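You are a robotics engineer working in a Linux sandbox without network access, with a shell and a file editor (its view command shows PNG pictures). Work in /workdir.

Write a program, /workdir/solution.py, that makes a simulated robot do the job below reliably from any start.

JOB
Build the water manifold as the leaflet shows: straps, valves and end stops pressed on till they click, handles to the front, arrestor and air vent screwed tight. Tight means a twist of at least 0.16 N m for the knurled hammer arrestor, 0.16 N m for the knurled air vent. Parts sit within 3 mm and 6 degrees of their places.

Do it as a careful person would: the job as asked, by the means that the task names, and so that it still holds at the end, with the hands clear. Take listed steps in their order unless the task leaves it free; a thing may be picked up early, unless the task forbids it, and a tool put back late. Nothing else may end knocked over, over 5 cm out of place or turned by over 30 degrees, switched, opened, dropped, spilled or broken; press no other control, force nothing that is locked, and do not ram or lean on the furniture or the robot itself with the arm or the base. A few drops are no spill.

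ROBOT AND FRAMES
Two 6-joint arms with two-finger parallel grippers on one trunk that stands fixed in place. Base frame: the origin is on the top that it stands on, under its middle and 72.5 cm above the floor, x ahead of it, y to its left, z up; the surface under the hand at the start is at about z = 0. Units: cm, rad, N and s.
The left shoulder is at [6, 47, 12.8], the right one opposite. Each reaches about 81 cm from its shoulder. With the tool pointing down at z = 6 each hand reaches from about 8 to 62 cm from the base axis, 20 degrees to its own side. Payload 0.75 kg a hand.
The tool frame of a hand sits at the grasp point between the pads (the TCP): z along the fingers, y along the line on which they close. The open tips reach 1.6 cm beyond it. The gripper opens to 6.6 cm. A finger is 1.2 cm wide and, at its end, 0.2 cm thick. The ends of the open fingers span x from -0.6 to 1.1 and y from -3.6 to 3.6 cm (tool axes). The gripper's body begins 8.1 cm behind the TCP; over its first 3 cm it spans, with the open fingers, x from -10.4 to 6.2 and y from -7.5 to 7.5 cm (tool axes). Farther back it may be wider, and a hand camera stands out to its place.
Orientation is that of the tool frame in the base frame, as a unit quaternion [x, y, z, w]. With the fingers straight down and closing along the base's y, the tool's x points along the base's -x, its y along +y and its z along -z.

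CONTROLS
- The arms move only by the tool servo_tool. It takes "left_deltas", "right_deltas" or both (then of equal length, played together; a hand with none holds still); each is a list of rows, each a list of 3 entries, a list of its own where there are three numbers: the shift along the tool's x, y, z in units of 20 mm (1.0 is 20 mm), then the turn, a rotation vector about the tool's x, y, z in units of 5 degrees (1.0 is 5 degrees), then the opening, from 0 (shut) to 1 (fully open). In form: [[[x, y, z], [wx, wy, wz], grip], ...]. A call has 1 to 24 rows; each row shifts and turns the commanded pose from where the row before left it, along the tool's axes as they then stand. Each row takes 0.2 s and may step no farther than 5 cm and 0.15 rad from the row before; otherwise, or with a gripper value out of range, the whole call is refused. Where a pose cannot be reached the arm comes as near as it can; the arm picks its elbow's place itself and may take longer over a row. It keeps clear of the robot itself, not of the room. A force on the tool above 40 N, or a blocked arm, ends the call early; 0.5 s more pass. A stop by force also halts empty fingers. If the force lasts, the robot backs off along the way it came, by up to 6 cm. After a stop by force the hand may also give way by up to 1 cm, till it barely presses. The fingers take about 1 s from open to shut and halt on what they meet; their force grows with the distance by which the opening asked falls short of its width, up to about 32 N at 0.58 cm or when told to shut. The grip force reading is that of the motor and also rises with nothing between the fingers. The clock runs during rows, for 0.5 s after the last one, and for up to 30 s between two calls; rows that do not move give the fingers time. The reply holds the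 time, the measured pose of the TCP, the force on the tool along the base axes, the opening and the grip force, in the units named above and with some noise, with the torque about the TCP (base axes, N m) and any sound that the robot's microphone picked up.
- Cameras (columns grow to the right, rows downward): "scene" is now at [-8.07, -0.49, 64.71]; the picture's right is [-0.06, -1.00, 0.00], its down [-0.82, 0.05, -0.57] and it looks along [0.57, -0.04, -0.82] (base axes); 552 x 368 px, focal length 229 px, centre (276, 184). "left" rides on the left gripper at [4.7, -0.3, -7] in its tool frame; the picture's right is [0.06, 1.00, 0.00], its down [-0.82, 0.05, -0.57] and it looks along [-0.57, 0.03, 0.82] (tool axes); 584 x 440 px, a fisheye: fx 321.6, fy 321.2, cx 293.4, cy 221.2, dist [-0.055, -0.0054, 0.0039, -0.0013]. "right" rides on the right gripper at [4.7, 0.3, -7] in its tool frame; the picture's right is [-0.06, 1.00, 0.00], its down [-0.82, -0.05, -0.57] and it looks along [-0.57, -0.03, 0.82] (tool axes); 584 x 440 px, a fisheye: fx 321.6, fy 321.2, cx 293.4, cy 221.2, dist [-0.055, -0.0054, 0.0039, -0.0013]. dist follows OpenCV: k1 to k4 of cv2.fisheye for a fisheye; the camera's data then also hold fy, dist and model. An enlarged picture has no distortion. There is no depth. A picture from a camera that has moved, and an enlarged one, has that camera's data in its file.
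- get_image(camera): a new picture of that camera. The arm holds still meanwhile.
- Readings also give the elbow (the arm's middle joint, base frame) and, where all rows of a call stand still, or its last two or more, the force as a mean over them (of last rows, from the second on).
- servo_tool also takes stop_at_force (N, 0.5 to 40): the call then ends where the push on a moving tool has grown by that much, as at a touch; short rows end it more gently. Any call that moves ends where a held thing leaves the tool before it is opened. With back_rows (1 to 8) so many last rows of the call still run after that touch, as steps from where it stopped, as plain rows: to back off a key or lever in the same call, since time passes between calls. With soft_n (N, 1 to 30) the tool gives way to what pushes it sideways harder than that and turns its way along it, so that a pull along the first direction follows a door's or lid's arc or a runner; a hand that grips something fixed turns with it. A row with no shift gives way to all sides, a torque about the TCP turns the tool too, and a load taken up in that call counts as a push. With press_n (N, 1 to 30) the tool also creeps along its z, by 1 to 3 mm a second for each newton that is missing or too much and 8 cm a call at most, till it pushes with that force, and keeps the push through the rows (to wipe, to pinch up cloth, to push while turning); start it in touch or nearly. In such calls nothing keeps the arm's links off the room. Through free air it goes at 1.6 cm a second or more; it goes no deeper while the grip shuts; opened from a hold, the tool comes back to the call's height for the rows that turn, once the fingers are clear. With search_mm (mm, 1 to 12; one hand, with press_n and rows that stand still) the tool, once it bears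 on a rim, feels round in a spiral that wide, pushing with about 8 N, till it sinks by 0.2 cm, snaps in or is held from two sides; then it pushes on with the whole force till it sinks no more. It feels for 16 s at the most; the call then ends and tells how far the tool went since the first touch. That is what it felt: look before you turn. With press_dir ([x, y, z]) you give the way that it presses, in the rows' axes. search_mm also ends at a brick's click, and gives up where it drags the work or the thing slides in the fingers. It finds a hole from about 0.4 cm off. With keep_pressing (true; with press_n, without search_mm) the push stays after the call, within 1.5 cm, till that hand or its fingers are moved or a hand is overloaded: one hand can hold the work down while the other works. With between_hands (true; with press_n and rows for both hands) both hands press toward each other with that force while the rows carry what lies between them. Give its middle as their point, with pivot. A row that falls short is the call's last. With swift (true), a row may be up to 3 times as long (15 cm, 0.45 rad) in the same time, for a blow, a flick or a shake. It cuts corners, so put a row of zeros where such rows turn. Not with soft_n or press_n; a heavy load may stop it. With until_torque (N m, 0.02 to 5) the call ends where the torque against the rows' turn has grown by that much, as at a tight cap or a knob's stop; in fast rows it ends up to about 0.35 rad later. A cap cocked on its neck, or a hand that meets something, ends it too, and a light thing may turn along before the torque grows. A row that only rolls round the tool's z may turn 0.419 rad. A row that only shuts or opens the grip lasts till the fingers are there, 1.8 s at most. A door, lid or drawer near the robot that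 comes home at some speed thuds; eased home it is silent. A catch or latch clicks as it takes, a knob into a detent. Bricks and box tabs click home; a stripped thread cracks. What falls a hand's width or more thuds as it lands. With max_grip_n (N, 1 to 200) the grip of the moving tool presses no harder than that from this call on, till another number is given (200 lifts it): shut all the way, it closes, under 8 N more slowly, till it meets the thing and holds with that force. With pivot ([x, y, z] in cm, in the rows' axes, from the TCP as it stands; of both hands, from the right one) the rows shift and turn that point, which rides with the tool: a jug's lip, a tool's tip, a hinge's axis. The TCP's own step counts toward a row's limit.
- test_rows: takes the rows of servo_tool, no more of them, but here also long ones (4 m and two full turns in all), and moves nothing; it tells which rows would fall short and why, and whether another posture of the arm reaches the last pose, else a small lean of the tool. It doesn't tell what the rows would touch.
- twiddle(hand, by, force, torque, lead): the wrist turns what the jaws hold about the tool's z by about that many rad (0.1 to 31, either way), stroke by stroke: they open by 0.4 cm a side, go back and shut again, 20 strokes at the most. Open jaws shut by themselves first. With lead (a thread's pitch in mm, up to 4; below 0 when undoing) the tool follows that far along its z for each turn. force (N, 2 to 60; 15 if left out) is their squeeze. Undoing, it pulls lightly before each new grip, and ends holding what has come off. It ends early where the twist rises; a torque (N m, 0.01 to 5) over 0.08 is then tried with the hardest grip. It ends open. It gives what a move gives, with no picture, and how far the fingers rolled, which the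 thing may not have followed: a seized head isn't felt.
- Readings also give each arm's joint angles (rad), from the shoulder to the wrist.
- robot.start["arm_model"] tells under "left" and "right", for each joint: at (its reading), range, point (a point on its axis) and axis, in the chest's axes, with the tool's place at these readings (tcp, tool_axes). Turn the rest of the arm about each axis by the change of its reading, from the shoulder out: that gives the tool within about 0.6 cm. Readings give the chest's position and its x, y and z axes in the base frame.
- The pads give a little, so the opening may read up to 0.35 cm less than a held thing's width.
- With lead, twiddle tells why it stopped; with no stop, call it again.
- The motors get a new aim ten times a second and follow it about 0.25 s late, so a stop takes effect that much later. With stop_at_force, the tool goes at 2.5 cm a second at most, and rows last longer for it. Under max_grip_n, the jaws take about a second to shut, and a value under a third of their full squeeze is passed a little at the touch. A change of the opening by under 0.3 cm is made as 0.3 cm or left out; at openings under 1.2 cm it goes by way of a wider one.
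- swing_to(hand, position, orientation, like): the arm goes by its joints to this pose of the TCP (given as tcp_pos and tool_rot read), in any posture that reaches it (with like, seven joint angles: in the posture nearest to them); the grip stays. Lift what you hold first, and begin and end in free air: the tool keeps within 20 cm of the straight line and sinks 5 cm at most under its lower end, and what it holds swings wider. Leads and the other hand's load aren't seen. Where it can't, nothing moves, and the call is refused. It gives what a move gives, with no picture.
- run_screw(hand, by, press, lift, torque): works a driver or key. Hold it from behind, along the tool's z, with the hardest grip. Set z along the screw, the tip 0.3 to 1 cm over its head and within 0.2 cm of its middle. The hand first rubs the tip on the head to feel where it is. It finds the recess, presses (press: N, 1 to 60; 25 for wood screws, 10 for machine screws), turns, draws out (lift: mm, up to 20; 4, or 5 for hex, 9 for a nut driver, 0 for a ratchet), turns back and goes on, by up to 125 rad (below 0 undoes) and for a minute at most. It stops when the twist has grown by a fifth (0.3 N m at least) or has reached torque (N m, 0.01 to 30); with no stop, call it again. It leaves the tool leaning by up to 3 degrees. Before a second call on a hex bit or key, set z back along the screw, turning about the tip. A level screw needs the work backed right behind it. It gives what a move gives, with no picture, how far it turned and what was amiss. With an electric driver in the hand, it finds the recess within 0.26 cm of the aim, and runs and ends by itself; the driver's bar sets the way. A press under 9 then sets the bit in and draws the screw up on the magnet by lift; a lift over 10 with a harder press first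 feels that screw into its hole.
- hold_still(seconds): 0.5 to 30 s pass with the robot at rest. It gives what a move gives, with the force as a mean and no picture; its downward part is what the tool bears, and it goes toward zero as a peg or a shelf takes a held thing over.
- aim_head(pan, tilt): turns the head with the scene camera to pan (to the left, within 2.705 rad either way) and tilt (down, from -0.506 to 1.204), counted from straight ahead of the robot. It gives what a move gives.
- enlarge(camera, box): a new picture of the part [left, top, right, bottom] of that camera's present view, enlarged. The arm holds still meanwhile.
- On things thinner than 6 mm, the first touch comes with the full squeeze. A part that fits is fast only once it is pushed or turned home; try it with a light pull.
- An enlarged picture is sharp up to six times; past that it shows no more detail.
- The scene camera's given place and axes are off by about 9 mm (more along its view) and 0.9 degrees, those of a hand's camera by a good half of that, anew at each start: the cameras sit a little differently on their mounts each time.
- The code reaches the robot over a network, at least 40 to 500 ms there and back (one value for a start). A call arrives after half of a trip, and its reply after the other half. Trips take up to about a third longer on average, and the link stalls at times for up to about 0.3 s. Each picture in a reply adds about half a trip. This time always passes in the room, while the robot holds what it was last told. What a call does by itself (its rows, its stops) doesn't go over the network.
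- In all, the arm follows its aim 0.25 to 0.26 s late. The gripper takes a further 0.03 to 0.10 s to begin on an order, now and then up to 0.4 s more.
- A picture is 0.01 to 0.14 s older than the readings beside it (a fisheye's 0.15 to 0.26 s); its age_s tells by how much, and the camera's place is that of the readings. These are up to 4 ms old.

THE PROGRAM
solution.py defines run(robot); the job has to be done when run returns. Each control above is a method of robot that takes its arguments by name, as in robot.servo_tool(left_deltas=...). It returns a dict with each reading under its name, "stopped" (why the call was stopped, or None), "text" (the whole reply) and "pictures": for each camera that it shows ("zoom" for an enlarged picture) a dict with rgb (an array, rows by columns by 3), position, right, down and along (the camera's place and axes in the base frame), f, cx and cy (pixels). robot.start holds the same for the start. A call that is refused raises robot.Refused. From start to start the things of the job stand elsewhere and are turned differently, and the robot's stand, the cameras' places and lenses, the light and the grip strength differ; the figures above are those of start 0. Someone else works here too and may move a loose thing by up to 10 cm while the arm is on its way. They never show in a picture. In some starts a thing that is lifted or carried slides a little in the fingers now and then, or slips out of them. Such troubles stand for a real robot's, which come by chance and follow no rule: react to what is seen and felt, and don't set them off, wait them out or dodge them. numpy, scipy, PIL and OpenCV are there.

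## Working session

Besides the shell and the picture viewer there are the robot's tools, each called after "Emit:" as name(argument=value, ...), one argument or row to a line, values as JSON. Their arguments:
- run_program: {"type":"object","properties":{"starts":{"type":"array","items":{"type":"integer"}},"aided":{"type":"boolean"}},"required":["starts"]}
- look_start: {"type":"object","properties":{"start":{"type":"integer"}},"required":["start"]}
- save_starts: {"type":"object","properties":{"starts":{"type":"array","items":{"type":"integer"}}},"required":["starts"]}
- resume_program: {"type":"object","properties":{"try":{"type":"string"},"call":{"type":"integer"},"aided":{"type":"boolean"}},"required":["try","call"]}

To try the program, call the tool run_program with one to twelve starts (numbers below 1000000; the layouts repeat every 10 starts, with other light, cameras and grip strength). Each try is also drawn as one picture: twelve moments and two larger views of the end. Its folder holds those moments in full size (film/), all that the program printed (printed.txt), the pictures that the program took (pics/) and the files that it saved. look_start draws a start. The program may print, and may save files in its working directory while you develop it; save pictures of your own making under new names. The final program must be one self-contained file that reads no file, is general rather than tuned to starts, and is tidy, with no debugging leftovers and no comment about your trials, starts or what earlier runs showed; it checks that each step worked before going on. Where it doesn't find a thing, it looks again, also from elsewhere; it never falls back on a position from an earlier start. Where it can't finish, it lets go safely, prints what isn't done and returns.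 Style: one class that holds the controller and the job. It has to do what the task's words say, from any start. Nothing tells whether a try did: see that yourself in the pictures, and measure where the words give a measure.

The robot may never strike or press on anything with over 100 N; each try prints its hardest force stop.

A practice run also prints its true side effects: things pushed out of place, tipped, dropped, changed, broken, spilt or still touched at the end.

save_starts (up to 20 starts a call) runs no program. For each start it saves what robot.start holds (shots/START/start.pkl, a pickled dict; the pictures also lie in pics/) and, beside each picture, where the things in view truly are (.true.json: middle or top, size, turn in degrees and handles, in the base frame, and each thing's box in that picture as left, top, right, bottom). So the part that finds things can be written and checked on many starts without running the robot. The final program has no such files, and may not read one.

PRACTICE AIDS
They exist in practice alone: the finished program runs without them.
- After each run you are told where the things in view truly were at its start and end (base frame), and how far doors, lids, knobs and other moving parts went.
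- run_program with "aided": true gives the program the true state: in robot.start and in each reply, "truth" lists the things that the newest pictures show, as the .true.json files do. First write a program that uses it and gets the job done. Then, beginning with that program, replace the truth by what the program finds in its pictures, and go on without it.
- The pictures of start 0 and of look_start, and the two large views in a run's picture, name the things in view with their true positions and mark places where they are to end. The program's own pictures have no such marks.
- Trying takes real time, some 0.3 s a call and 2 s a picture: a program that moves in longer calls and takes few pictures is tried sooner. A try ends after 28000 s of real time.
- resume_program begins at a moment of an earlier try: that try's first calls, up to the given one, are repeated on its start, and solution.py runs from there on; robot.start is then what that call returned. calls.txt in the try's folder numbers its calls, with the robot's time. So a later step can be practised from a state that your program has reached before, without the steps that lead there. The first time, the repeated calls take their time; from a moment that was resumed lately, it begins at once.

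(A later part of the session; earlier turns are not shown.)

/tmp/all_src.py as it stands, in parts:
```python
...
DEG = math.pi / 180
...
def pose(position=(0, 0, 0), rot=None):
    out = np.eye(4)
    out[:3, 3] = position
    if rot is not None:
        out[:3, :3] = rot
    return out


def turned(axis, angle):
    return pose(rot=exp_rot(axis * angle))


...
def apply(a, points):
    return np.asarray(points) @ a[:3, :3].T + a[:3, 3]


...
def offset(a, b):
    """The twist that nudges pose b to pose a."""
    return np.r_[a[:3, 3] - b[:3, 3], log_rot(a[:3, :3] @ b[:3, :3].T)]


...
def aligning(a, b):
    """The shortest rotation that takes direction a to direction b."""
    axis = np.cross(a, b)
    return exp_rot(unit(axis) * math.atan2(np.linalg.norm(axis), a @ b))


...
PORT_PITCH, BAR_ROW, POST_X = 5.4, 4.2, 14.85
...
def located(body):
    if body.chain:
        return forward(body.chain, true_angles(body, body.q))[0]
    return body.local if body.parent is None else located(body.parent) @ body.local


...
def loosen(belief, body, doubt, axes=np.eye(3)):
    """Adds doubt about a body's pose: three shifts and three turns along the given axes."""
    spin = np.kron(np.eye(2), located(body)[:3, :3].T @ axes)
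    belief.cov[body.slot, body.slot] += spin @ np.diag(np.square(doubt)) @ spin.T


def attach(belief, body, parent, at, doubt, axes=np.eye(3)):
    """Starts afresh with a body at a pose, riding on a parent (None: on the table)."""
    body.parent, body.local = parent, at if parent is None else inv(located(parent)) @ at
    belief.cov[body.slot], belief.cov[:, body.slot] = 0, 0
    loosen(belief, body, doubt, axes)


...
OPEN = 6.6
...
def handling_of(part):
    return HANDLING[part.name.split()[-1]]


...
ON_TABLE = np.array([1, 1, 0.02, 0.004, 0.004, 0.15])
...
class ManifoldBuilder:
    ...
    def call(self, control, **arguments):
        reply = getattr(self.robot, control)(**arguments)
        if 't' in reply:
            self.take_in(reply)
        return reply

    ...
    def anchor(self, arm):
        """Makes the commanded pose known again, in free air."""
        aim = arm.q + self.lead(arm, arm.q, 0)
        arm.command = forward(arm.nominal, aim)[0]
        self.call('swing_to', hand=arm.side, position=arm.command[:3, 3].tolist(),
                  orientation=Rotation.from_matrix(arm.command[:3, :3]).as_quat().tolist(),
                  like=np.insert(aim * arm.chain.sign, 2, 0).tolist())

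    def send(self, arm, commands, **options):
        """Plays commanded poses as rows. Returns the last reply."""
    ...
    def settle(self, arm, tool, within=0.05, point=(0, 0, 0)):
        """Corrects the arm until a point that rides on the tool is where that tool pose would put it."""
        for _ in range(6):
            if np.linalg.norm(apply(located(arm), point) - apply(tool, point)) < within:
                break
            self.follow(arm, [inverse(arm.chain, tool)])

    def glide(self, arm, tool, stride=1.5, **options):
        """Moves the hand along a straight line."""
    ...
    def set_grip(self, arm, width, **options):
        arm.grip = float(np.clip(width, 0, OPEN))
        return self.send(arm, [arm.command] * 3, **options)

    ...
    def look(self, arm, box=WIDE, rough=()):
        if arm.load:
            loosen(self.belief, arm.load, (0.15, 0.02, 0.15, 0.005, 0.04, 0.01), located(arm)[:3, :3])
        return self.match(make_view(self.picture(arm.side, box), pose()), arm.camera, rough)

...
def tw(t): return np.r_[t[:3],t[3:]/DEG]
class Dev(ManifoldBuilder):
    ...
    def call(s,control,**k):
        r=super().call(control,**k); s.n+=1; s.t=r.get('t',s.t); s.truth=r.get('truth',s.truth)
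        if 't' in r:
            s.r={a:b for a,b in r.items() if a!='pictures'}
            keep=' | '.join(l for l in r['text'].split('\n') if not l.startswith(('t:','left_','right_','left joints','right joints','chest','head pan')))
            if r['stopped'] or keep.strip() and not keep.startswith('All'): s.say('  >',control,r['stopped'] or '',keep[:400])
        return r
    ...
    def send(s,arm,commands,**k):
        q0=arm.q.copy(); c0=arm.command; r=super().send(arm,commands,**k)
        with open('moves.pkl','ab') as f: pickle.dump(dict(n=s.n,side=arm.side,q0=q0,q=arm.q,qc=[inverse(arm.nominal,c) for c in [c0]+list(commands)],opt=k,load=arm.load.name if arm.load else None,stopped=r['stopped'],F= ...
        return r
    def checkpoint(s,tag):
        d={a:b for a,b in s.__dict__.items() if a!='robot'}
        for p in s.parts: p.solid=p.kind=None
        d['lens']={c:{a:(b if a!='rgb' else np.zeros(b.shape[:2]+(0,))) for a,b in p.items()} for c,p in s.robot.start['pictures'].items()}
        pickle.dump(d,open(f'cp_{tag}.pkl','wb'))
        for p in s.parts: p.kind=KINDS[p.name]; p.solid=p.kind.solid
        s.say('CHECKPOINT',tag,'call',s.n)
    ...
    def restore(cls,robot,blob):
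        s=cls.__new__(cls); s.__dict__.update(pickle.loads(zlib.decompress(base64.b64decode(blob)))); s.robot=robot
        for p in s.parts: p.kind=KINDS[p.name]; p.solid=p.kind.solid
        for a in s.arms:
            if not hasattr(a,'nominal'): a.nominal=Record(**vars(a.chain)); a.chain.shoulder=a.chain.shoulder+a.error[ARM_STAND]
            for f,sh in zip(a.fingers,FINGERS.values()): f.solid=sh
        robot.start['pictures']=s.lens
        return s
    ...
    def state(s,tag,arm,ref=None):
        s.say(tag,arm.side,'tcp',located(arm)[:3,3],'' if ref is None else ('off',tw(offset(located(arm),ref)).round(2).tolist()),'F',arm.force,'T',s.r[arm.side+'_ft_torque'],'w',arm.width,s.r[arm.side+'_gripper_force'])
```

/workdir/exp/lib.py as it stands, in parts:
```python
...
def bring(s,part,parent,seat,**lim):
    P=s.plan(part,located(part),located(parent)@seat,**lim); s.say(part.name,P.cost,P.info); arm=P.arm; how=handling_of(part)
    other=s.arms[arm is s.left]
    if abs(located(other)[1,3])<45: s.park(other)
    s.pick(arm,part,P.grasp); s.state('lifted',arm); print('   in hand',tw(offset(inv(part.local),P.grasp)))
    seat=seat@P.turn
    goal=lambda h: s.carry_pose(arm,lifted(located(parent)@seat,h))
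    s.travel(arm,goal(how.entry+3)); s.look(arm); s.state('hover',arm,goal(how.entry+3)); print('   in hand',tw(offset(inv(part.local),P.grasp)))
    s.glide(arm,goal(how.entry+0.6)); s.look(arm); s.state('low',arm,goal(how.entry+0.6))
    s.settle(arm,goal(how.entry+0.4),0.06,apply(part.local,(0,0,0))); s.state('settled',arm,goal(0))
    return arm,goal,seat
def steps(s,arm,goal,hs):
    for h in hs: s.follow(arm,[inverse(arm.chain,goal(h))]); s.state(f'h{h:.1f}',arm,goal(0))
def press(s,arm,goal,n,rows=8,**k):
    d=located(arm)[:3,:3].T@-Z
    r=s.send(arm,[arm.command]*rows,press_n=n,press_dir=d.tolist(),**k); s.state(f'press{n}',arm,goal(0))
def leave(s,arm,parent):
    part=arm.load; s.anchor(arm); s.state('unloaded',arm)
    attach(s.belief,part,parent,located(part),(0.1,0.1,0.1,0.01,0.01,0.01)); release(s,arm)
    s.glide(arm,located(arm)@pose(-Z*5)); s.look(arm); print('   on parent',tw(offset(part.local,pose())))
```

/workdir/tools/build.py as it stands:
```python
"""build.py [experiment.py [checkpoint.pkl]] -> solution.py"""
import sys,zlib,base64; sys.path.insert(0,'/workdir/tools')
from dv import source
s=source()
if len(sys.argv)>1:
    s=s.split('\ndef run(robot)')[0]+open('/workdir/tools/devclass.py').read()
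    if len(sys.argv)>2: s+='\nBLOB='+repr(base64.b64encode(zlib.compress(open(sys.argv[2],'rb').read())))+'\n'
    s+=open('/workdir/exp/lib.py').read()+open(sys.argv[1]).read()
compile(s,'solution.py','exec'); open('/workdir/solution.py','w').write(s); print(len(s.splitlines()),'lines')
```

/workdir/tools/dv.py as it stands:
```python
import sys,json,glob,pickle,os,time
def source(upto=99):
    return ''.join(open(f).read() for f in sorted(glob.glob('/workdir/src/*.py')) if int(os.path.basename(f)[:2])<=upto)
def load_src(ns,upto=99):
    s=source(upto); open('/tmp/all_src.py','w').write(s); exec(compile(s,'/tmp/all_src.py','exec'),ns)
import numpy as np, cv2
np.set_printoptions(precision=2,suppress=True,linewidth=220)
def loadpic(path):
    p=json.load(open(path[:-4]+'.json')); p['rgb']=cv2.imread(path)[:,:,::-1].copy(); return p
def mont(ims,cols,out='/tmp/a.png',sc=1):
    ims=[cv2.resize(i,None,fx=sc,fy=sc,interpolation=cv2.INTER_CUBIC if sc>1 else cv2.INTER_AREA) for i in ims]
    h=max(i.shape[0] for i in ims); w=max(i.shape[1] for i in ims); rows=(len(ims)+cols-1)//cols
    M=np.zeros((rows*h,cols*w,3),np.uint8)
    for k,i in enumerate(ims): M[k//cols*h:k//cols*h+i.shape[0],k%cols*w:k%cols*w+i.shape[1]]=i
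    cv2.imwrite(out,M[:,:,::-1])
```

```bash
cd /workdir; cat > exp/e9.py <<'E'
def roll(s,arm,angle,step,**k):
    count=math.ceil(abs(angle)/step); q0=arm.q[5]
    r=s.call('servo_tool',**{arm.side+'_deltas':[[[0,0,0],[0,0,angle/count/(5*DEG)],arm.grip/OPEN]]*count},**k)
    arm.command=arm.command@turned(Z,angle)
    return r,arm.q[5]-q0
def screw(s,arm,parent,grasp_h):
    part=arm.load; how=handling_of(part); total=0
    for k in range(7):
        r,gone=roll(s,arm,2.8-arm.q[5],0.3,press_n=4,until_torque=0.2); total+=gone; s.state(f'stroke {gone:.2f} {total:.2f}',arm)
        s.anchor(arm); s.state('anchored',arm)
        if r['stopped']:
            for j in range(6):
                r,gone=roll(s,arm,0.03,0.03); s.send(arm,[arm.command]*2); s.state(f'  tighten {gone:.3f}',arm)
                if abs(s.r[arm.side+'_ft_torque'][2])>0.35: break
            s.anchor(arm); s.state('anchored',arm)
            r['stopped']=True
        attach(s.belief,part,parent,located(part),(0.05,0.05,0.2,0.01,0.01,0.01)); arm.load=None
        s.set_grip(arm,how.width+1.0)
        if not r['stopped']: roll(s,arm,-2.8-arm.q[5],0.4)
        loosen(s.belief,s.part('board'),ON_TABLE*0.1)
        s.look(arm); print('   on parent',tw(offset(part.local,pose())),'board',tw(offset(located(s.part('board')),pose())))
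        if r['stopped']: break
        at=located(part); tool=located(arm)
        goal=pose(apply(at,Z*grasp_h),aligning(tool[:3,2],-at[:3,2])@tool[:3,:3])
        s.state('back',arm,goal); s.settle(arm,goal,0.1); s.state('settled',arm,goal)
        s.set_grip(arm,0); s.state('shut',arm,goal)
        attach(s.belief,part,arm,located(part),(0.05,0.05,0.05,0.01,0.01,0.01)); arm.load=part
    s.glide(arm,located(arm)@pose(-Z*5))
def run(robot):
    s=Dev.restore(robot,BLOB); s.chatty=False
    for name,bar in (('vent','red bar'),('arrestor','blue bar')):
        arm,goal,_=bring(s,s.part(name),s.part(bar),pose((2*PORT_PITCH,0,2.55)),tilts=(0,),depths=(0,))
        steps(s,arm,goal,(1.5,1.2))
        press(s,arm,goal,6)
        screw(s,arm,s.part(bar),handling_of(s.part(name)).heights[0])
    s.checkpoint('screwed')
E
python3 tools/build.py exp/e9.py runs/017_start0/cp_straps.pkl
```

```text
1368 lines
```

Emit:
resume_program(
  try="017_start0",
  call=137,
)

```text
start 0: the program ran to its end; ended at 368 s after 119 calls; force stops 0; side effects: none; picture: runs/021_start0/film.png
truly, at the start (base frame, cm): blue manifold bar middle [51.1, -7.0, 2.4], turned -90.0 degrees; blue pex pipe middle [43.0, 32.7, 4.9], turned -90.0 degrees; blue pex pipe middle [48.0, 32.7, 4.9], turned -90.0 degrees; blue pex pipe middle [53.0, 32.8, 4.9], turned -90.0 degrees; blue pex pipe middle [43.0, 27.7, 4.9], turned -90.0 degrees; red manifold bar middle [44.5, 1.5, 2.4], turned -87.0 degrees; red pex pipe middle [48.0, 27.7, 4.9], turned -90.0 degrees; red pex pipe middle [53.0, 27.8, 4.9], turned -90.0 degrees; blue shut-off valve middle [19.9, 21.1, 3.1], turned -82.0 degrees; blue shut-off valve middle [25.6, 27.8, 3.1], turned -75.0 degrees; blue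 shut-off valve middle [16.6, 26.7, 3.1], turned -68.0 degrees; blue shut-off valve middle [32.9, 25.1, 3.1], turned -98.0 degrees; knurled hammer arrestor middle [41.7, -25.2, 5.4], turned -74.0 degrees; red shut-off valve middle [17.1, -17.0, 3.1], turned -81.0 degrees; red shut-off valve middle [23.1, -31.4, 3.1], turned -83.0 degrees; brass end stop middle [23.3, -24.1, 1.5], turned -93.0 degrees
truly, at the end (base frame, cm): blue manifold bar middle [36.2, 0.1, 5.4], turned -90.0 degrees; blue pex pipe middle [43.0, 32.7, 4.9], turned -90.0 degrees; blue pex pipe middle [48.0, 32.7, 4.9], turned -90.0 degrees; blue pex pipe middle [53.0, 32.8, 4.9], turned -90.0 degrees; blue pex pipe middle [43.0, 27.7, 4.9], turned -90.0 degrees; red manifold bar middle [27.8, 0.0, 5.4], turned -90.0 degrees; red pex pipe middle [48.0, 27.7, 4.9], turned -90.0 degrees; red pex pipe middle [53.0, 27.8, 4.9], turned -90.0 degrees; blue shut-off valve middle [19.9, 21.1, 3.1], turned -82.0 degrees; blue shut-off valve middle [25.6, 27.8, 3.1], turned -75.0 degrees; blue shut-off valve middle [16.6, 26.7, 3.1], turned -68.0 degrees; blue shut-off valve middle [32.9, 25.1, 3.1], turned -98.0 degrees; knurled hammer arrestor middle [36.2, -10.7, 11.0], turned -74.0 degrees; red shut-off valve middle [17.1, -17.0, 3.1], turned -81.0 degrees; red shut-off valve middle [23.1, -31.4, 3.1], turned -83.0 degrees; brass end stop middle [23.3, -24.1, 1.5], turned -93.0 degrees
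 32.1
   on parent [ 10.79   0.04   3.07  -0.07  -0.07 -21.  ] board [ 31.69  -0.44   0.08   0.1   -0.04 -89.95]
[226 327s] back right tcp [ 36.08 -11.12  13.77] ('off', [0.12, 0.07, 0.22, 0.75, 0.12, 0.0]) F [ 0.7 -0.2 -0.5] T [0.03, 0.0, -0.02] w 3.67 0.0
[229 331s] settled right tcp [ 36.   -11.12  13.55] ('off', [0.05, 0.07, -0.0, 0.48, -0.05, -0.14]) F [0.6 1.5 0.7] T [-0.05, -0.01, 0.02] w 3.67 0.1
[230 332s] shut right tcp [ 36.01 -11.15  13.48] ('off', [0.06, 0.03, -0.07, 0.4, 0.12, -0.22]) F [-2.   0.5  3.6] T [-0.05, -0.12, 0.01] w 2.57 31.7
[231 336s] stroke 5.57 13.79 right tcp [ 36.04 -11.18  13.29]  F [-1.3  0.9  5.7] T [-0.14, 0.08, 0.05] w 2.57 31.6
[232 337s] anchored right tcp [ 35.98 -11.25  13.3 ]  F [-3.2 -1.9 -2.7] T [0.13, -0.04, -0.12] w 2.57 32.3
   on parent [10.91 -0.01  2.88 -0.16 -0.34 20.05] board [ 31.79  -0.48   0.08   0.12  -0.04 -90.51]
[235 342s] back right tcp [ 36.09 -11.1   13.48] ('off', [0.19, 0.25, 0.11, 0.82, -0.05, -0.0]) F [2.3 2.  0.4] T [-0.02, 0.06, -0.01] w 3.69 0.1
[241 349s] settled right tcp [ 35.82 -11.2   13.29] ('off', [-0.08, 0.14, -0.08, 0.23, 0.2, 0.08]) F [ 0.7  1.1 -1.5] T [-0.03, -0.01, -0.05] w 3.69 0.1
[242 350s] shut right tcp [ 35.95 -11.23  13.36] ('off', [0.05, 0.12, -0.01, 0.22, -0.23, 0.19]) F [ 1.9  2.8 -0.4] T [-0.06, 0.03, 0.0] w 2.6 32.1
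[243 355s]   > servo_tool stopped in row 19 (right hand): the torque grew by the amount asked; the commanded pose is now the measured one stopped in row 19 (right hand): the torque grew by the amount asked; the commanded pose is now the measured one
[243 355s] stroke 5.13 18.92 right tcp [ 35.87 -11.01  13.1 ]  F [-0.1  0.3  1.1] T [0.03, 0.07, -0.33] w 2.6 31.4
[244 355s] anchored right tcp [ 35.87 -11.01  13.1 ]  F [-1.3 -0.4 -0.7] T [0.11, 0.1, 0.16] w 2.57 32.1
[246 357s]   tighten 0.023 right tcp [ 35.79 -10.99  13.11]  F [-1.  -1.6  1.3] T [-0.03, 0.1, 0.35] w 2.57 32.4
[248 359s]   tighten 0.024 right tcp [ 35.78 -10.98  13.12]  F [-0.2 -1.1  0. ] T [-0.04, -0.02, 0.35] w 2.57 32.3
[250 361s]   tighten 0.024 right tcp [ 35.77 -10.97  13.13]  F [ 0.8 -2.2  0.4] T [-0.04, -0.06, 0.33] w 2.57 32.4
[252 363s]   tighten 0.033 right tcp [ 35.78 -10.97  13.12]  F [0.4 0.1 0.2] T [-0.11, 0.21, 0.36] w 2.57 32.1
[253 364s] anchored right tcp [ 35.78 -10.97  13.12]  F [-0.5 -1.7 -0.3] T [0.14, 0.11, 0.13] w 2.57 31.9
   on parent [10.57  0.02  2.72  1.06  0.8  79.83] board [ 31.81  -0.49   0.08   0.12  -0.04 -90.78]
[256 368s] CHECKPOINT screwed call 256
```

```bash
cd /workdir; cut -c1-230 runs/021_start0/printed.txt | head -64; ls runs/021_start0 | tail -30 | tr '\n' ' '
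```

```text
[137 193s] vent 0.7004126766880799 ('right', 0, 4.6, 0, 3, 7)
[145 203s] lifted right tcp [ 40.29 -32.89   7.7 ]  F [ 1.   0.5 -3.5] T [0.04, -0.01, -0.03] w 3.46 31.7
   in hand [-0.15 -0.15 -0.24 -0.63  0.81  0.46]
[147 208s] hover right tcp [ 27.33 -11.27  14.28] ('off', [-0.04, 0.26, -0.12, -1.06, 0.38, -0.27]) F [ 0.2  0.7 -0.3] T [0.0, 0.01, 0.0] w 3.46 32.1
   in hand [-0.16 -0.16 -0.11  0.25 -0.1   0.46]
[149 210s] low right tcp [ 27.32 -11.55  12.09] ('off', [-0.04, -0.01, 0.09, -0.4, 0.05, 0.24]) F [ 0.8  1.7 -0.2] T [-0.04, 0.03, -0.06] w 3.46 32.3
[154 216s] settled right tcp [ 27.37 -11.51  11.76] ('off', [0.0, 0.02, 1.76, 0.03, -0.22, 0.01]) F [-1.3 -2.3 -2. ] T [0.02, -0.03, 0.02] w 3.46 32.1
[155 217s] h1.5 right tcp [ 27.39 -11.51  11.62] ('off', [0.02, 0.03, 1.62, 0.22, -0.19, -0.11]) F [0.  0.2 0.5] T [-0.03, 0.0, 0.05] w 3.46 32.4
[156 218s] h1.2 right tcp [ 27.32 -11.51  11.33] ('off', [-0.05, 0.03, 1.33, -0.04, 0.16, -0.16]) F [0.5 0.  1.3] T [-0.05, 0.01, -0.01] w 3.46 31.9
[157 220s] press6 right tcp [ 27.35 -11.51  10.7 ] ('off', [-0.01, 0.02, 0.7, 0.02, 0.11, -0.18]) F [-0.2 -1.3  5.4] T [0.02, -0.04, -0.01] w 3.46 32.0
[158 223s] stroke 2.74 2.74 right tcp [ 27.53 -11.13  10.62]  F [2.6 4.8 2.6] T [-0.08, -0.16, 0.08] w 3.46 31.6
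[159 224s] anchored right tcp [ 27.53 -11.13  10.62]  F [ 1.   1.3 -0.1] T [-0.14, 0.08, 0.04] w 3.46 32.1
   on parent [ 10.73   0.08   3.16  -0.06   1.04 -52.31] board [ 31.73  -0.46   0.08   0.08  -0.08 -90.1 ]
[162 228s] back right tcp [ 27.49 -11.04  10.69] ('off', [-0.03, 0.26, -0.04, 0.71, -0.32, 0.0]) F [-0.1  0.1  0. ] T [-0.05, 0.0, -0.03] w 4.55 0.0
[164 231s] settled right tcp [ 27.49 -11.34  10.71] ('off', [-0.03, -0.04, -0.02, -0.05, 0.0, 0.07]) F [1.  0.5 1.1] T [-0.06, 0.02, 0.01] w 4.55 0.1
[165 232s] shut right tcp [ 27.43 -11.39  10.63] ('off', [-0.09, -0.08, -0.11, -0.22, 0.23, -0.15]) F [-0.2  0.1  2.5] T [0.08, 0.1, 0.02] w 3.46 32.4
[166 237s] stroke 5.59 8.33 right tcp [ 27.53 -11.41  10.39]  F [-0.2 -0.9  4. ] T [-0.17, -0.03, 0.09] w 3.46 31.8
[167 238s] anchored right tcp [ 27.53 -11.41  10.39]  F [0.6 0.2 0. ] T [-0.09, -0.11, 0.0] w 3.46 32.6
   on parent [ 10.75   0.05   3.    -0.05   0.59 -12.27] board [ 31.64  -0.42   0.08   0.09  -0.09 -89.93]
[170 242s] back right tcp [ 27.48 -11.28  10.43] ('off', [0.02, -0.01, -0.14, 0.74, -0.27, 0.0]) F [0.7 1.6 0.4] T [0.0, 0.05, -0.03] w 4.58 0.0
[171 244s] settled right tcp [ 27.51 -11.31  10.51] ('off', [0.05, -0.04, -0.06, 0.21, -0.19, 0.12]) F [-1.7 -4.2 -0.7] T [0.01, 0.0, 0.04] w 4.58 0.0
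[172 246s] shut right tcp [ 27.49 -11.26  10.51] ('off', [0.03, 0.01, -0.07, 0.04, -0.07, 0.17]) F [-0.1 -2.5  0.5] T [0.13, -0.04, 0.02] w 3.48 32.3
[173 250s] stroke 5.59 13.92 right tcp [ 27.59 -11.1   10.27]  F [-0.9 -3.   7.5] T [-0.21, 0.05, 0.04] w 3.48 31.6
[174 251s] anchored right tcp [ 27.59 -11.1   10.27]  F [-1.1 -0.5 -1.3] T [0.01, -0.12, -0.01] w 3.48 32.1
   on parent [10.65  0.12  2.86  0.4   0.51 27.88] board [ 31.65  -0.41   0.08   0.08  -0.08 -90.  ]
[177 256s] back right tcp [ 27.49 -11.02  10.37] ('off', [-0.02, 0.13, -0.06, 0.37, -0.01, 0.0]) F [-0.2 -0.7 -0.2] T [0.01, 0.02, -0.05] w 4.6 0.1
[179 258s] settled right tcp [ 27.47 -11.17  10.35] ('off', [-0.04, -0.02, -0.07, -0.1, 0.13, -0.03]) F [1.7 2.7 1. ] T [-0.04, 0.01, -0.03] w 4.6 0.1
[180 260s] shut right tcp [ 27.46 -11.21  10.36] ('off', [-0.05, -0.06, -0.07, -0.2, 0.18, 0.01]) F [1.6 0.1 0.1] T [0.14, -0.03, 0.03] w 3.48 32.0
[181 264s]   > servo_tool stopped in row 19 (right hand): the torque grew by the amount asked; the commanded pose is now the measured one stopped in row 19 (right hand): the torque grew by the amount asked; the commanded pose is n
[181 264s] stroke 4.89 18.81 right tcp [ 27.44 -11.23  10.12]  F [-0.2 -0.7  0.1] T [0.21, 0.0, -0.21] w 3.48 31.5
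[182 265s] anchored right tcp [ 27.42 -11.27  10.12]  F [-0.1 -2.   0.4] T [0.25, -0.08, -0.01] w 3.48 32.0
[184 267s]   tighten 0.019 right tcp [ 27.43 -11.27  10.13]  F [ 0.  -1.5  0. ] T [0.04, -0.06, 0.27] w 3.48 31.8
[186 269s]   tighten 0.028 right tcp [ 27.44 -11.27  10.12]  F [-0.5  0.5  0.6] T [-0.03, -0.07, 0.31] w 3.48 31.8
[188 271s]   tighten 0.028 right tcp [ 27.45 -11.27  10.12]  F [ 0.  -0.7  0. ] T [0.02, -0.09, 0.33] w 3.48 31.5
[190 272s]   tighten 0.028 right tcp [ 27.45 -11.27  10.12]  F [-0.7 -1.7  0.1] T [0.01, -0.07, 0.31] w 3.48 31.5
[192 274s]   tighten 0.031 right tcp [ 27.45 -11.27  10.12]  F [ 1.   0.3 -0.4] T [-0.02, -0.03, 0.34] w 3.48 31.5
[194 276s]   tighten 0.028 right tcp [ 27.45 -11.27  10.12]  F [1.2 0.9 0.2] T [-0.07, -0.05, 0.33] w 3.48 31.6
[195 277s] anchored right tcp [ 27.45 -11.27  10.12]  F [ 0.3  0.1 -0.4] T [-0.04, -0.07, 0.25] w 3.48 31.2
   on parent [10.72 -0.01  2.68  0.4   0.35 98.74] board [ 31.79  -0.49   0.08   0.07  -0.1  -90.49]
[198 281s] arrestor 1.3993010486337374 ('right', 0, 7.5, 0, 3, 6)
[206 294s] lifted right tcp [ 41.22 -25.9   10.85]  F [-0.3  0.1 -4.1] T [-0.01, -0.04, 0.01] w 2.57 31.7
   in hand [-0.02 -0.03 -0.09  0.48  0.19 -0.21]
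[208 297s] hover right tcp [ 35.64 -11.23  17.82] ('off', [-0.33, 0.14, 0.54, 0.75, -0.75, 0.06]) F [0.1 1.5 0.4] T [-0.04, 0.06, -0.02] w 2.57 31.8
   in hand [ 0.02  0.01 -0.13  0.11  0.53 -0.21]
[210 300s] low right tcp [ 35.96 -11.39  14.72] ('off', [-0.02, -0.03, -0.16, 0.12, -0.08, -0.24]) F [0.1 0.5 0.7] T [-0.04, 0.02, -0.04] w 2.57 31.9
[210 300s] settled right tcp [ 35.96 -11.39  14.72] ('off', [-0.02, -0.03, 1.84, 0.12, -0.08, -0.24]) F [0.1 0.5 0.7] T [-0.04, 0.02, -0.04] w 2.57 31.9
[211 302s] h1.5 right tcp [ 35.99 -11.36  14.38] ('off', [0.01, 0.0, 1.5, -0.07, 0.08, -0.19]) F [ 0.2  0.3 -0.3] T [-0.03, 0.03, 0.0] w 2.57 32.1
[212 302s] h1.2 right tcp [ 35.95 -11.35  13.97] ('off', [-0.03, 0.01, 1.09, 0.09, 0.09, 0.13]) F [ 1.6  3.  -0.9] T [-0.06, 0.03, -0.03] w 2.57 31.5
[213 305s] press6 right tcp [ 35.97 -11.39  13.65] ('off', [-0.01, -0.02, 0.77, 0.4, -0.19, 0.13]) F [-0.2  0.   4.5] T [-0.08, -0.01, 0.03] w 2.57 32.0
[214 307s] stroke 2.64 2.64 right tcp [ 36.07 -11.29  13.58]  F [ 1.5 -0.1  1.9] T [-0.13, -0.16, 0.09] w 2.57 32.1
[215 308s] anchored right tcp [ 36.07 -11.29  13.58]  F [-1.7 -1.6 -3.2] T [-0.02, -0.22, 0.05] w 2.57 31.7
   on parent [ 10.75  -0.     3.23  -0.28  -0.08 -61.43] board [ 31.75  -0.5    0.08   0.1   -0.04 -90.14]
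[218 313s] back right tcp [ 36.11 -11.23  13.73] ('off', [0.15, 0.01, 0.03, 0.87, -0.13, -0.0]) F [ 0.4 -0.5 -0.9] T [0.02, -0.03, 0.0] w 3.69 0.2
[220 315s] settled right tcp [ 35.95 -11.21  13.75] ('off', [-0.01, 0.03, 0.05, 0.09, -0.06, 0.04]) F [-0.2 -0.4  1. ] T [-0.08, 0.01, 0.02] w 3.69 0.1
[221 317s] shut right tcp [ 35.97 -11.23  13.74] ('off', [0.01, 0.01, 0.04, 0.1, -0.03, -0.02]) F [-2.3 -2.1  1.7] T [-0.06, -0.02, 0.04] w 2.57 32.1
[222 321s] stroke 5.58 8.22 right tcp [ 36.07 -11.25  13.59]  F [-0.9 -0.9  9.4] T [-0.09, 0.14, 0.06] w 2.57 32.2
[223 322s] anchored right tcp [ 36.07 -11.24  13.6 ]  F [-2.2 -1.2 -1.9] T [0.01, -0.13, 0.01] w 2.57 32.1
   on parent [ 10.79   0.04   3.07  -0.07  -0.07 -21.  ] board [ 31.69  -0.44   0.08   0.1   -0.04 -89.95]
[226 327s] back right tcp [ 36.08 -11.12  13.77] ('off', [0.12, 0.07, 0.22, 0.75, 0.12, 0.0]) F [ 0.7 -0.2 -0.5] T [0.03, 0.0, -0.02] w 3.67 0.0
[229 331s] settled right tcp [ 36.   -11.12  13.55] ('off', [0.05, 0.07, -0.0, 0.48, -0.05, -0.14]) F [0.6 1.5 0.7] T [-0.05, -0.01, 0.02] w 3.67 0.1
[230 332s] shut right tcp [ 36.01 -11.15  13.48] ('off', [0.06, 0.03, -0.07, 0.4, 0.12, -0.22]) F [-2.   0.5  3.6] T [-0.05, -0.12, 0.01] w 2.57 31.7
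[231 336s] stroke 5.57 13.79 right tcp [ 36.04 -11.18  13.29]  F [-1.3  0.9  5.7] T [-0.14, 0.08, 0.05] w 2.57 31.6
[232 337s] anchored right tcp [ 35.98 -11.25  13.3 ]  F [-3.2 -1.9 -2.7] T [0.13, -0.04, -0.12] w 2.57 32.3
   on parent [10.91 -0.01  2.88 -0.16 -0.34 20.05] board [ 31.79  -0.48   0.08   0.12  -0.04 -90.51]
calls.txt cp_screwed.pkl film film.png moves.pkl ov_0139_right.jpg ov_0141_right.jpg ov_0145_right.jpg ov_0147_right.jpg ov_0149_right.jpg ov_0162_right.jpg ov_0170_right.jpg ov_0177_right.jpg ov_0197_right.jpg ov_0200_right.jpg ov_0202_right.jpg ov_0206_right.jpg ov_0208_right.jpg ov_0210_right.jpg ov_0218_right.jpg ov_0226_right.jpg ov_0235_right.jpg ov_0255_right.jpg pics printed.txt solution.py 
```

```bash
cd /workdir; cat > exp/e10.py <<'E'
def run(robot):
    s=Dev.restore(robot,BLOB); s.chatty=False
    for k,(name,j,bar,port,off,opt) in enumerate((('blue valve',0,'blue bar',1,0,{}),('blue valve',1,'blue bar',0,0.15,{}),('blue valve',3,'blue bar',-1,0.25,dict(search_mm=4)),('end stop',1,'red bar',1,0,{}))):
        arm,goal,_=bring(s,s.part(name,j),s.part(bar),pose((PORT_PITCH*port,off,2.55)))
        steps(s,arm,goal,(2.3,2.0))
        press(s,arm,goal,25,**opt)
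        s.look(arm); s.state('looked',arm,goal(0))
        leave(s,arm,s.part(bar))
        s.checkpoint(f'v{k}')
E
python3 tools/build.py exp/e10.py runs/021_start0/cp_screwed.pkl
```

```text
1341 lines
```

Emit:
resume_program(
  try="021_start0",
  call=256,
)

```text
start 0: the program ran to its end; ended at 523 s after 107 calls; force stops 0; side effects: none; picture: runs/022_start0/film.png
truly, at the start (base frame, cm): blue manifold bar middle [51.1, -7.0, 2.4], turned -90.0 degrees; blue pex pipe middle [43.0, 32.7, 4.9], turned -90.0 degrees; blue pex pipe middle [48.0, 32.7, 4.9], turned -90.0 degrees; blue pex pipe middle [53.0, 32.8, 4.9], turned -90.0 degrees; blue pex pipe middle [43.0, 27.7, 4.9], turned -90.0 degrees; red manifold bar middle [44.5, 1.5, 2.4], turned -87.0 degrees; red pex pipe middle [48.0, 27.7, 4.9], turned -90.0 degrees; red pex pipe middle [53.0, 27.8, 4.9], turned -90.0 degrees; blue shut-off valve middle [19.9, 21.1, 3.1], turned -82.0 degrees; blue shut-off valve middle [25.6, 27.8, 3.1], turned -75.0 degrees; blue shut-off valve middle [16.6, 26.7, 3.1], turned -68.0 degrees; blue shut-off valve middle [32.9, 25.1, 3.1], turned -98.0 degrees; knurled hammer arrestor middle [41.7, -25.2, 5.4], turned -74.0 degrees; red shut-off valve middle [17.1, -17.0, 3.1], turned -81.0 degrees; red shut-off valve middle [23.1, -31.4, 3.1], turned -83.0 degrees; brass end stop middle [23.3, -24.1, 1.5], turned -93.0 degrees
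truly, at the end (base frame, cm): blue manifold bar middle [36.2, 0.0, 5.4], turned -90.0 degrees; blue pex pipe middle [43.0, 32.7, 4.9], turned -90.0 degrees; blue pex pipe middle [48.0, 32.7, 4.9], turned -90.0 degrees; blue pex pipe middle [53.0, 32.8, 4.9], turned -90.0 degrees; blue pex pipe middle [43.0, 27.7, 4.9], turned -90.0 degrees; red manifold bar middle [27.8, 0.0, 5.4], turned -90.0 degrees; red pex pipe middle [48.0, 27.7, 4.9], turned -90.0 degrees; red pex pipe middle [53.0, 27.8, 4.9], turned -90.0 degrees; blue shut-off valve middle [35.5, 5.4, 8.7], turned -88.0 degrees; blue shut-off valve middle [35.6, 0.0, 8.8], turned -90.0 degrees; blue shut-off valve middle [16.6, 26.7, 3.1], turned -68.0 degrees; blue shut-off valve middle [35.6, -5.4, 8.8], turned -91.0 degrees; knurled hammer arrestor middle [36.2, -10.8, 11.0], turned -74.0 degrees; red shut-off valve middle [17.1, -17.0, 3.1], turned -81.0 degrees; red shut-off valve middle [23.1, -31.4, 3.1], turned -83.0 degrees; brass end stop middle [23.3, -24.1, 1.5], turned -93.0 degrees
ain, or is held from two sides; the commanded pose is now the measured one the left tool went since the first touch: [-0.21, 0.2, -2.32] | heard: snap | stopped in row 8 (left hand): it sank and bears again, or is held from two sides; the commanded pose is now the measured one
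[331 477s] press25 left tcp [36.29  4.81 11.15] ('off', [0.01, -0.06, -0.17, -2.82, -3.08, 0.34]) F [-0.3 -0.1  2.7] T [0.01, -0.02, 0.0] w 2.63 32.1
[332 477s] looked left tcp [36.24  4.78 11.15] ('off', [0.06, -0.17, 0.01, -0.37, 0.76, 1.21]) F [-0.3 -0.1  2.7] T [0.01, -0.02, 0.0] w 2.63 32.1
[333 479s] unloaded left tcp [36.22  4.77 11.14]  F [ 0.5  0.  -1.9] T [-0.15, -0.08, -0.14] w 2.63 31.9
[334 480s] open left tcp [36.24  4.78 11.15]  F [ 0.8 -1.6 -0.9] T [-0.03, 0.01, -0.03] w 3.61 0.1
   on parent [-5.25  0.11  2.47 -0.25 -0.25  1.27]
[336 482s] CHECKPOINT v2 call 336
[336 482s] end stop 0.8794952156908511 ('right', 0, 1.8, 0.3, 3, 10)
[345 500s] lifted right tcp [ 31.53 -26.22   5.28]  F [-0.6  0.3 -2.4] T [-0.01, -0.04, 0.03] w 2.57 31.7
   in hand [ 0.02  0.05 -0.07 -0.75  0.91  0.04]
[347 505s] hover right tcp [27.25 -5.67 12.95] ('off', [-0.23, 0.12, 0.2, -0.06, -0.34, 0.14]) F [-0.2  0.2  0.4] T [0.02, 0.0, -0.02] w 2.55 31.9
   in hand [ 0.02  0.06 -0.07 -0.28  0.65  0.04]
[349 507s] low right tcp [27.17 -5.64 10.38] ('off', [-0.32, 0.14, 0.05, -0.21, -0.22, 0.2]) F [-0.2  0.4  1.3] T [-0.03, 0.03, -0.05] w 2.55 32.2
[355 514s] settled right tcp [27.45 -5.85 10.14] ('off', [-0.04, -0.07, 2.61, -0.21, 0.09, -0.12]) F [ 0.7  0.5 -0.5] T [0.05, -0.03, 0.0] w 2.55 32.1
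[356 515s] h2.3 right tcp [27.53 -5.76  9.94] ('off', [0.04, 0.02, 2.41, 0.15, -0.11, 0.09]) F [0.5 1.5 0.8] T [-0.01, 0.08, -0.06] w 2.55 31.9
[357 516s] h2.0 right tcp [27.56 -5.74  9.63] ('off', [0.07, 0.04, 2.1, 0.04, -0.28, 0.2]) F [0.3 1.6 2.1] T [-0.05, 0.03, 0.02] w 2.55 31.9
[358 518s]   > servo_tool  heard: snap
[358 518s] press25 right tcp [27.47 -5.64  7.27] ('off', [-0.01, 0.14, -0.26, 0.84, -0.41, -0.23]) F [-4.5 -5.7 18.9] T [-0.21, 0.13, -0.04] w 2.55 32.5
[359 518s] looked right tcp [27.47 -5.62  7.3 ] ('off', [0.02, 0.08, 0.09, 1.0, -0.48, -0.24]) F [-4.5 -5.7 18.9] T [-0.21, 0.13, -0.04] w 2.55 32.5
[360 519s] unloaded right tcp [27.43 -5.66  7.27]  F [-0.4 -1.4 -2.7] T [0.17, -0.1, 0.02] w 2.52 32.5
[361 521s] open right tcp [27.4  -5.66  7.26]  F [ 0.4  0.6 -0.3] T [0.01, -0.01, 0.0] w 3.54 0.0
   on parent [  5.33   0.01   2.6    1.17   0.01 149.77]
[363 523s] CHECKPOINT v3 call 363
```

```bash
cd /workdir; cut -c1-230 runs/022_start0/printed.txt | head -40
```

```text
[256 368s] blue valve 0.9703642968063338 ('left', 20, 5.3, 0.3, 4, 0)
[266 385s] lifted left tcp [33.45 24.76  8.96]  F [ 0.2  0.7 -2.3] T [0.05, 0.05, -0.03] w 2.63 31.8
   in hand [-0.05 -0.08  0.09  0.25 -0.36 -0.64]
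[268 389s] hover left tcp [35.33 -6.07 17.12] ('off', [-0.54, -0.2, 0.68, -0.9, -0.2, -0.28]) F [ 2.6 -4.8  1.5] T [0.08, 0.02, -0.02] w 2.63 31.7
   in hand [-0.04 -0.07  0.08  0.22 -0.38 -0.73]
[270 392s] low left tcp [35.73 -6.1  14.51] ('off', [-0.13, -0.24, 0.46, -0.31, -0.1, -0.06]) F [-0.7 -0.8  0.5] T [0.07, 0.0, -0.02] w 2.63 31.8
[276 398s] settled left tcp [35.86 -5.88 13.98] ('off', [-0.01, -0.03, 2.74, -0.21, -0.01, 0.13]) F [ 3.4 -5.7 -1.1] T [-0.02, -0.01, 0.0] w 2.63 32.6
[277 399s] h2.3 left tcp [35.91 -5.79 13.79] ('off', [0.05, 0.07, 2.54, 0.08, -0.16, 0.16]) F [-1.5  4.1 -2.1] T [0.0, -0.04, 0.0] w 2.63 32.1
[278 400s] h2.0 left tcp [35.87 -5.97 13.63] ('off', [0.01, -0.11, 2.38, -0.49, 0.02, 0.12]) F [ 0.5 -1.7  0.6] T [0.06, 0.01, -0.03] w 2.63 32.0
[279 402s] press25 left tcp [36.13 -5.99 11.29] ('off', [0.27, -0.14, 0.04, -2.21, -1.34, 0.11]) F [-2.8  4.1 15.1] T [0.28, 0.15, 0.0] w 2.63 31.8
[280 402s] looked left tcp [36.07 -5.95 11.32] ('off', [0.27, -0.14, 0.12, -0.3, 1.5, 0.22]) F [-2.8  4.1 15.1] T [0.28, 0.15, 0.0] w 2.63 31.8
[281 404s] unloaded left tcp [36.08 -5.99 11.34]  F [-1.7  2.3  3.3] T [-0.04, 0.03, -0.05] w 2.63 32.1
[282 405s] open left tcp [36.09 -5.99 11.37]  F [-1.1  3.2  0.1] T [-0.04, 0.05, 0.04] w 3.64 0.1
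   on parent [ 5.55  0.1   2.61 -0.93 -0.23  0.13]
[284 407s] CHECKPOINT v0 call 284
[284 407s] blue valve 0.8271640449212494 ('left', 20, 5.3, 0.3, 4, 0)
[292 421s] lifted left tcp [25.97 27.79  8.68]  F [ 0.3  0.  -3. ] T [-0.02, -0.05, -0.01] w 2.63 31.6
   in hand [-0.06 -0.13 -0.07  0.12  0.03 -0.44]
[294 424s] hover left tcp [36.21 -0.39 16.79] ('off', [0.21, 0.06, 0.47, 0.04, -0.35, 0.81]) F [ 1.7 -2.7 -0.1] T [0.06, 0.04, -0.02] w 2.63 32.0
   in hand [-0.07 -0.14 -0.06  0.2  -0.1  -0.53]
[296 427s] low left tcp [35.98 -0.32 13.4 ] ('off', [-0.03, 0.12, -0.52, 0.47, 0.35, 0.38]) F [ 0.7 -0.6  0.9] T [0.07, 0.03, -0.06] w 2.63 32.2
[302 433s] settled left tcp [35.94 -0.34 13.62] ('off', [-0.06, 0.1, 2.5, 0.36, 0.23, -0.0]) F [ 0.9 -2.  -1.5] T [-0.07, -0.04, 0.0] w 2.63 32.1
[303 434s] h2.3 left tcp [36.04 -0.49 13.4 ] ('off', [0.03, -0.05, 2.27, -0.08, -0.21, -0.37]) F [ 1.8 -3.3 -0.2] T [0.04, 0.01, 0.01] w 2.63 31.8
[304 435s] h2.0 left tcp [36.04 -0.48 13.24] ('off', [0.03, -0.04, 2.11, -0.17, -0.21, -0.33]) F [ 0.9  0.2 -0.6] T [0.08, 0.0, 0.02] w 2.63 31.9
[305 437s] press25 left tcp [36.25 -0.6  11.1 ] ('off', [0.24, -0.16, -0.02, -1.69, -1.53, -0.26]) F [-5.7  6.9 20. ] T [0.22, 0.15, -0.07] w 2.63 31.8
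[306 437s] looked left tcp [36.2  -0.59 11.09] ('off', [0.23, -0.18, 0.17, -0.5, -0.03, 0.03]) F [-5.7  6.9 20. ] T [0.22, 0.15, -0.07] w 2.63 31.8
[307 439s] unloaded left tcp [36.18 -0.61 11.19]  F [-0.3 -0.3 -0.1] T [-0.11, -0.1, -0.06] w 2.63 32.2
[308 440s] open left tcp [36.18 -0.58 11.2 ]  F [ 0.6  0.4 -0.1] T [-0.05, 0.01, -0.01] w 3.61 0.2
   on parent [ 0.16  0.19  2.71  0.63 -0.61  0.13]
[310 442s] CHECKPOINT v1 call 310
[310 442s] blue valve 0.8441461689407354 ('left', 20, 5.3, 0.3, 4, 0)
[318 456s] lifted left tcp [20.57 21.16  8.95]  F [-0.3 -0.4 -3.4] T [-0.06, -0.01, 0.01] w 2.63 32.0
   in hand [-0.01 -0.04  0.14  0.28 -0.05 -0.51]
[320 461s] hover left tcp [36.42  4.92 16.42] ('off', [0.15, 0.05, -0.1, 0.15, -0.01, 0.39]) F [ 1.2  0.4 -0.3] T [0.05, 0.07, -0.02] w 2.63 31.4
   in hand [-0.01 -0.05  0.15  0.32  0.01 -0.51]
[322 463s] low left tcp [36.29  4.85 14.09] ('off', [0.01, -0.02, -0.03, -0.01, 0.04, 0.2]) F [1.2 0.6 0.8] T [0.06, 0.05, -0.03] w 2.63 32.0
[328 469s] settled left tcp [36.27  4.79 13.77] ('off', [-0.0, -0.08, 2.46, -0.21, -0.22, -0.21]) F [ 1.5  0.2 -0.3] T [-0.02, -0.03, -0.06] w 2.63 31.7
[329 470s] h2.3 left tcp [36.23  4.89 13.58] ('off', [-0.04, 0.03, 2.26, 0.16, 0.18, 0.09]) F [-2.6  2.8 -1. ] T [-0.01, 0.01, -0.06] w 2.63 31.8
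[330 471s] h2.0 left tcp [36.37  4.7  13.59] ('off', [0.09, -0.17, 2.28, -0.46, -0.24, 0.21]) F [0.5 0.  1.6] T [0.11, 0.03, -0.02] w 2.63 32.0
[331 477s]   > servo_tool stopped in row 8 (left hand): it sank and bears again, or is held from two sides; the commanded pose is now the measured one the left tool went since the first touch: [-0.21, 0.2, -2.32] | heard: snap | s
```

```bash
cd /workdir; cat > exp/e11.py <<'E'
def run(robot):
    s=Dev.restore(robot,BLOB); s.chatty=False
    for k,(j,v,off,opt) in enumerate(((2,0,0,dict(search_mm=3)),(3,1,0.2,dict(search_mm=3)),(0,3,0.15,{}))):
        valve=s.part('blue valve',v)
        arm,goal,_=bring(s,s.part('blue pipe',j),valve,pose((0,off,3.9)))
        steps(s,arm,goal,(2.4,))
        press(s,arm,goal,28,**opt)
        s.look(arm); s.state('looked',arm,goal(0))
        press(s,arm,goal,30,12)
        leave(s,arm,valve)
        s.checkpoint(f'p{k}')
E
sed -i 's/^    s.pick(arm,part,P.grasp); s.state/    s.pick(arm,part,P.grasp)\n    if "pipe" in part.name: s.glide(arm,lifted(located(arm),1))\n    s.state/' exp/lib.py
python3 tools/build.py exp/e11.py runs/022_start0/cp_v3.pkl
```

```text
1345 lines
```

Emit:
resume_program(
  try="022_start0",
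  call=363,
)

```text
start 0: the program ran to its end; ended at 681 s after 79 calls; force stops 0; side effects: none; picture: runs/023_start0/film.png
truly, at the start (base frame, cm): blue manifold bar middle [51.1, -7.0, 2.4], turned -90.0 degrees; blue pex pipe middle [43.0, 32.7, 4.9], turned -90.0 degrees; blue pex pipe middle [48.0, 32.7, 4.9], turned -90.0 degrees; blue pex pipe middle [53.0, 32.8, 4.9], turned -90.0 degrees; blue pex pipe middle [43.0, 27.7, 4.9], turned -90.0 degrees; red manifold bar middle [44.5, 1.5, 2.4], turned -87.0 degrees; red pex pipe middle [48.0, 27.7, 4.9], turned -90.0 degrees; red pex pipe middle [53.0, 27.8, 4.9], turned -90.0 degrees; blue shut-off valve middle [19.9, 21.1, 3.1], turned -82.0 degrees; blue shut-off valve middle [25.6, 27.8, 3.1], turned -75.0 degrees; blue shut-off valve middle [16.6, 26.7, 3.1], turned -68.0 degrees; blue shut-off valve middle [32.9, 25.1, 3.1], turned -98.0 degrees; knurled hammer arrestor middle [41.7, -25.2, 5.4], turned -74.0 degrees; red shut-off valve middle [17.1, -17.0, 3.1], turned -81.0 degrees; red shut-off valve middle [23.1, -31.4, 3.1], turned -83.0 degrees; brass end stop middle [23.3, -24.1, 1.5], turned -93.0 degrees
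truly, at the end (base frame, cm): blue manifold bar middle [36.3, -0.1, 5.4], turned -90.0 degrees; blue pex pipe middle [36.3, -0.1, 14.1], turned -140.0 degrees; blue pex pipe middle [47.9, 32.8, 4.9], turned -90.0 degrees; blue pex pipe middle [36.2, 5.3, 14.1], turned -136.0 degrees; blue pex pipe middle [36.2, -5.5, 14.1], turned -71.0 degrees; red manifold bar middle [27.8, 0.0, 5.4], turned -90.0 degrees; red pex pipe middle [47.8, 27.8, 4.9], turned -90.0 degrees; red pex pipe middle [52.9, 27.7, 4.9], turned -90.0 degrees; blue shut-off valve middle [35.6, 5.3, 8.7], turned -89.0 degrees; blue shut-off valve middle [35.6, 0.0, 8.7], turned -95.0 degrees; blue shut-off valve middle [16.6, 26.7, 3.1], turned -68.0 degrees; blue shut-off valve middle [35.6, -5.4, 8.7], turned -94.0 degrees; knurled hammer arrestor middle [36.3, -10.9, 11.0], turned -74.0 degrees; red shut-off valve middle [17.1, -17.0, 3.1], turned -81.0 degrees; red shut-off valve middle [23.1, -31.4, 3.1], turned -83.0 degrees; brass end stop middle [23.3, -24.1, 1.5], turned -93.0 degrees
.6  1.7] T [0.08, 0.03, -0.02] w 1.43 31.9
[409 632s]   > servo_tool  the left tool went since the first touch: [0.21, -0.24, -0.12]
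[409 632s] press28 left tcp [36.31 -0.82 18.01] ('off', [0.13, -0.23, -0.25, -1.8, -0.8, -0.94]) F [-3.3  2.1  9. ] T [0.13, 0.12, 0.07] w 1.43 31.7
[410 632s] looked left tcp [36.32 -0.86 17.96] ('off', [0.19, -0.36, -0.19, -0.6, 0.04, -0.71]) F [-3.3  2.1  9. ] T [0.13, 0.12, 0.07] w 1.43 31.7
[411 636s]   > servo_tool  heard: snap
[411 636s] press30 left tcp [36.71 -1.26 17.1 ] ('off', [0.58, -0.75, -1.04, -4.29, -2.13, 0.28]) F [-5.2  5.8 24.1] T [0.08, 0.19, -0.02] w 1.43 32.0
[412 636s] unloaded left tcp [36.61 -1.25 17.06]  F [-0.4  2.1 -0.3] T [0.02, -0.04, -0.01] w 1.43 31.9
[413 638s] open left tcp [36.55 -1.29 17.09]  F [-0.5  1.2 -0.9] T [0.01, 0.0, 0.04] w 2.44 0.0
   on parent [  1.37   0.91   2.94  -3.16  -4.47 135.18]
[415 640s] CHECKPOINT p1 call 415
[415 640s] blue pipe 1.010095894983806 ('left', 20, 8, 0.3, 17, 9)
[426 659s] lifted left tcp [53.02 32.01 13.25]  F [ 0.5 -0.1 -1.9] T [0.02, -0.02, 0.01] w 1.43 31.3
   in hand [ 0.03  0.14  0.11 -0.27  0.17  0.07]
[428 663s] hover left tcp [36.06  4.85 23.56] ('off', [-0.08, -0.1, 0.43, -0.74, 0.11, -0.02]) F [ 3.  -4.3  1.9] T [0.05, -0.01, 0.02] w 1.43 32.1
   in hand [ 0.03  0.18  0.15 -0.32  0.01 -0.02]
[430 665s] low left tcp [36.2   4.99 20.71] ('off', [0.07, 0.02, -0.04, 0.03, 0.13, 0.04]) F [ 0.8 -0.6  1.9] T [0.03, 0.05, -0.01] w 1.43 32.3
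[434 670s] settled left tcp [36.12  4.97 20.5 ] ('off', [-0.01, 0.0, 2.55, 0.13, -0.07, -0.1]) F [ 1.1 -0.9 -0.1] T [0.02, -0.02, 0.0] w 1.43 32.0
[435 671s] h2.4 left tcp [36.13  4.94 20.33] ('off', [-0.01, -0.03, 2.38, 0.06, -0.11, -0.11]) F [ 2.3 -2.8  0.4] T [0.05, 0.04, -0.02] w 1.43 32.3
[436 673s] press28 left tcp [36.3   4.71 17.89] ('off', [0.17, -0.25, -0.06, -2.49, -1.73, 0.32]) F [-0.1  0.8 14.7] T [0.12, 0.18, 0.02] w 1.43 32.1
[437 673s] looked left tcp [36.27  4.68 17.85] ('off', [0.19, -0.35, 0.0, -1.45, -0.93, 0.28]) F [-0.1  0.8 14.7] T [0.12, 0.18, 0.02] w 1.43 32.1
[438 677s] press30 left tcp [36.57  4.42 17.66] ('off', [0.49, -0.61, -0.19, -4.09, -2.75, 0.58]) F [-5.3  4.7 30. ] T [0.0, 0.23, 0.03] w 1.43 32.2
[439 678s] unloaded left tcp [36.47  4.42 17.65]  F [-1.4  2.1  1.2] T [-0.16, -0.13, 0.03] w 1.43 31.6
[440 679s] open left tcp [36.55  4.51 17.66]  F [0.1 0.  0.6] T [0.05, 0.06, -0.01] w 2.44 0.0
   on parent [  1.13   0.75   3.69  -3.67  -5.73 135.48]
[442 681s] CHECKPOINT p2 call 442
```

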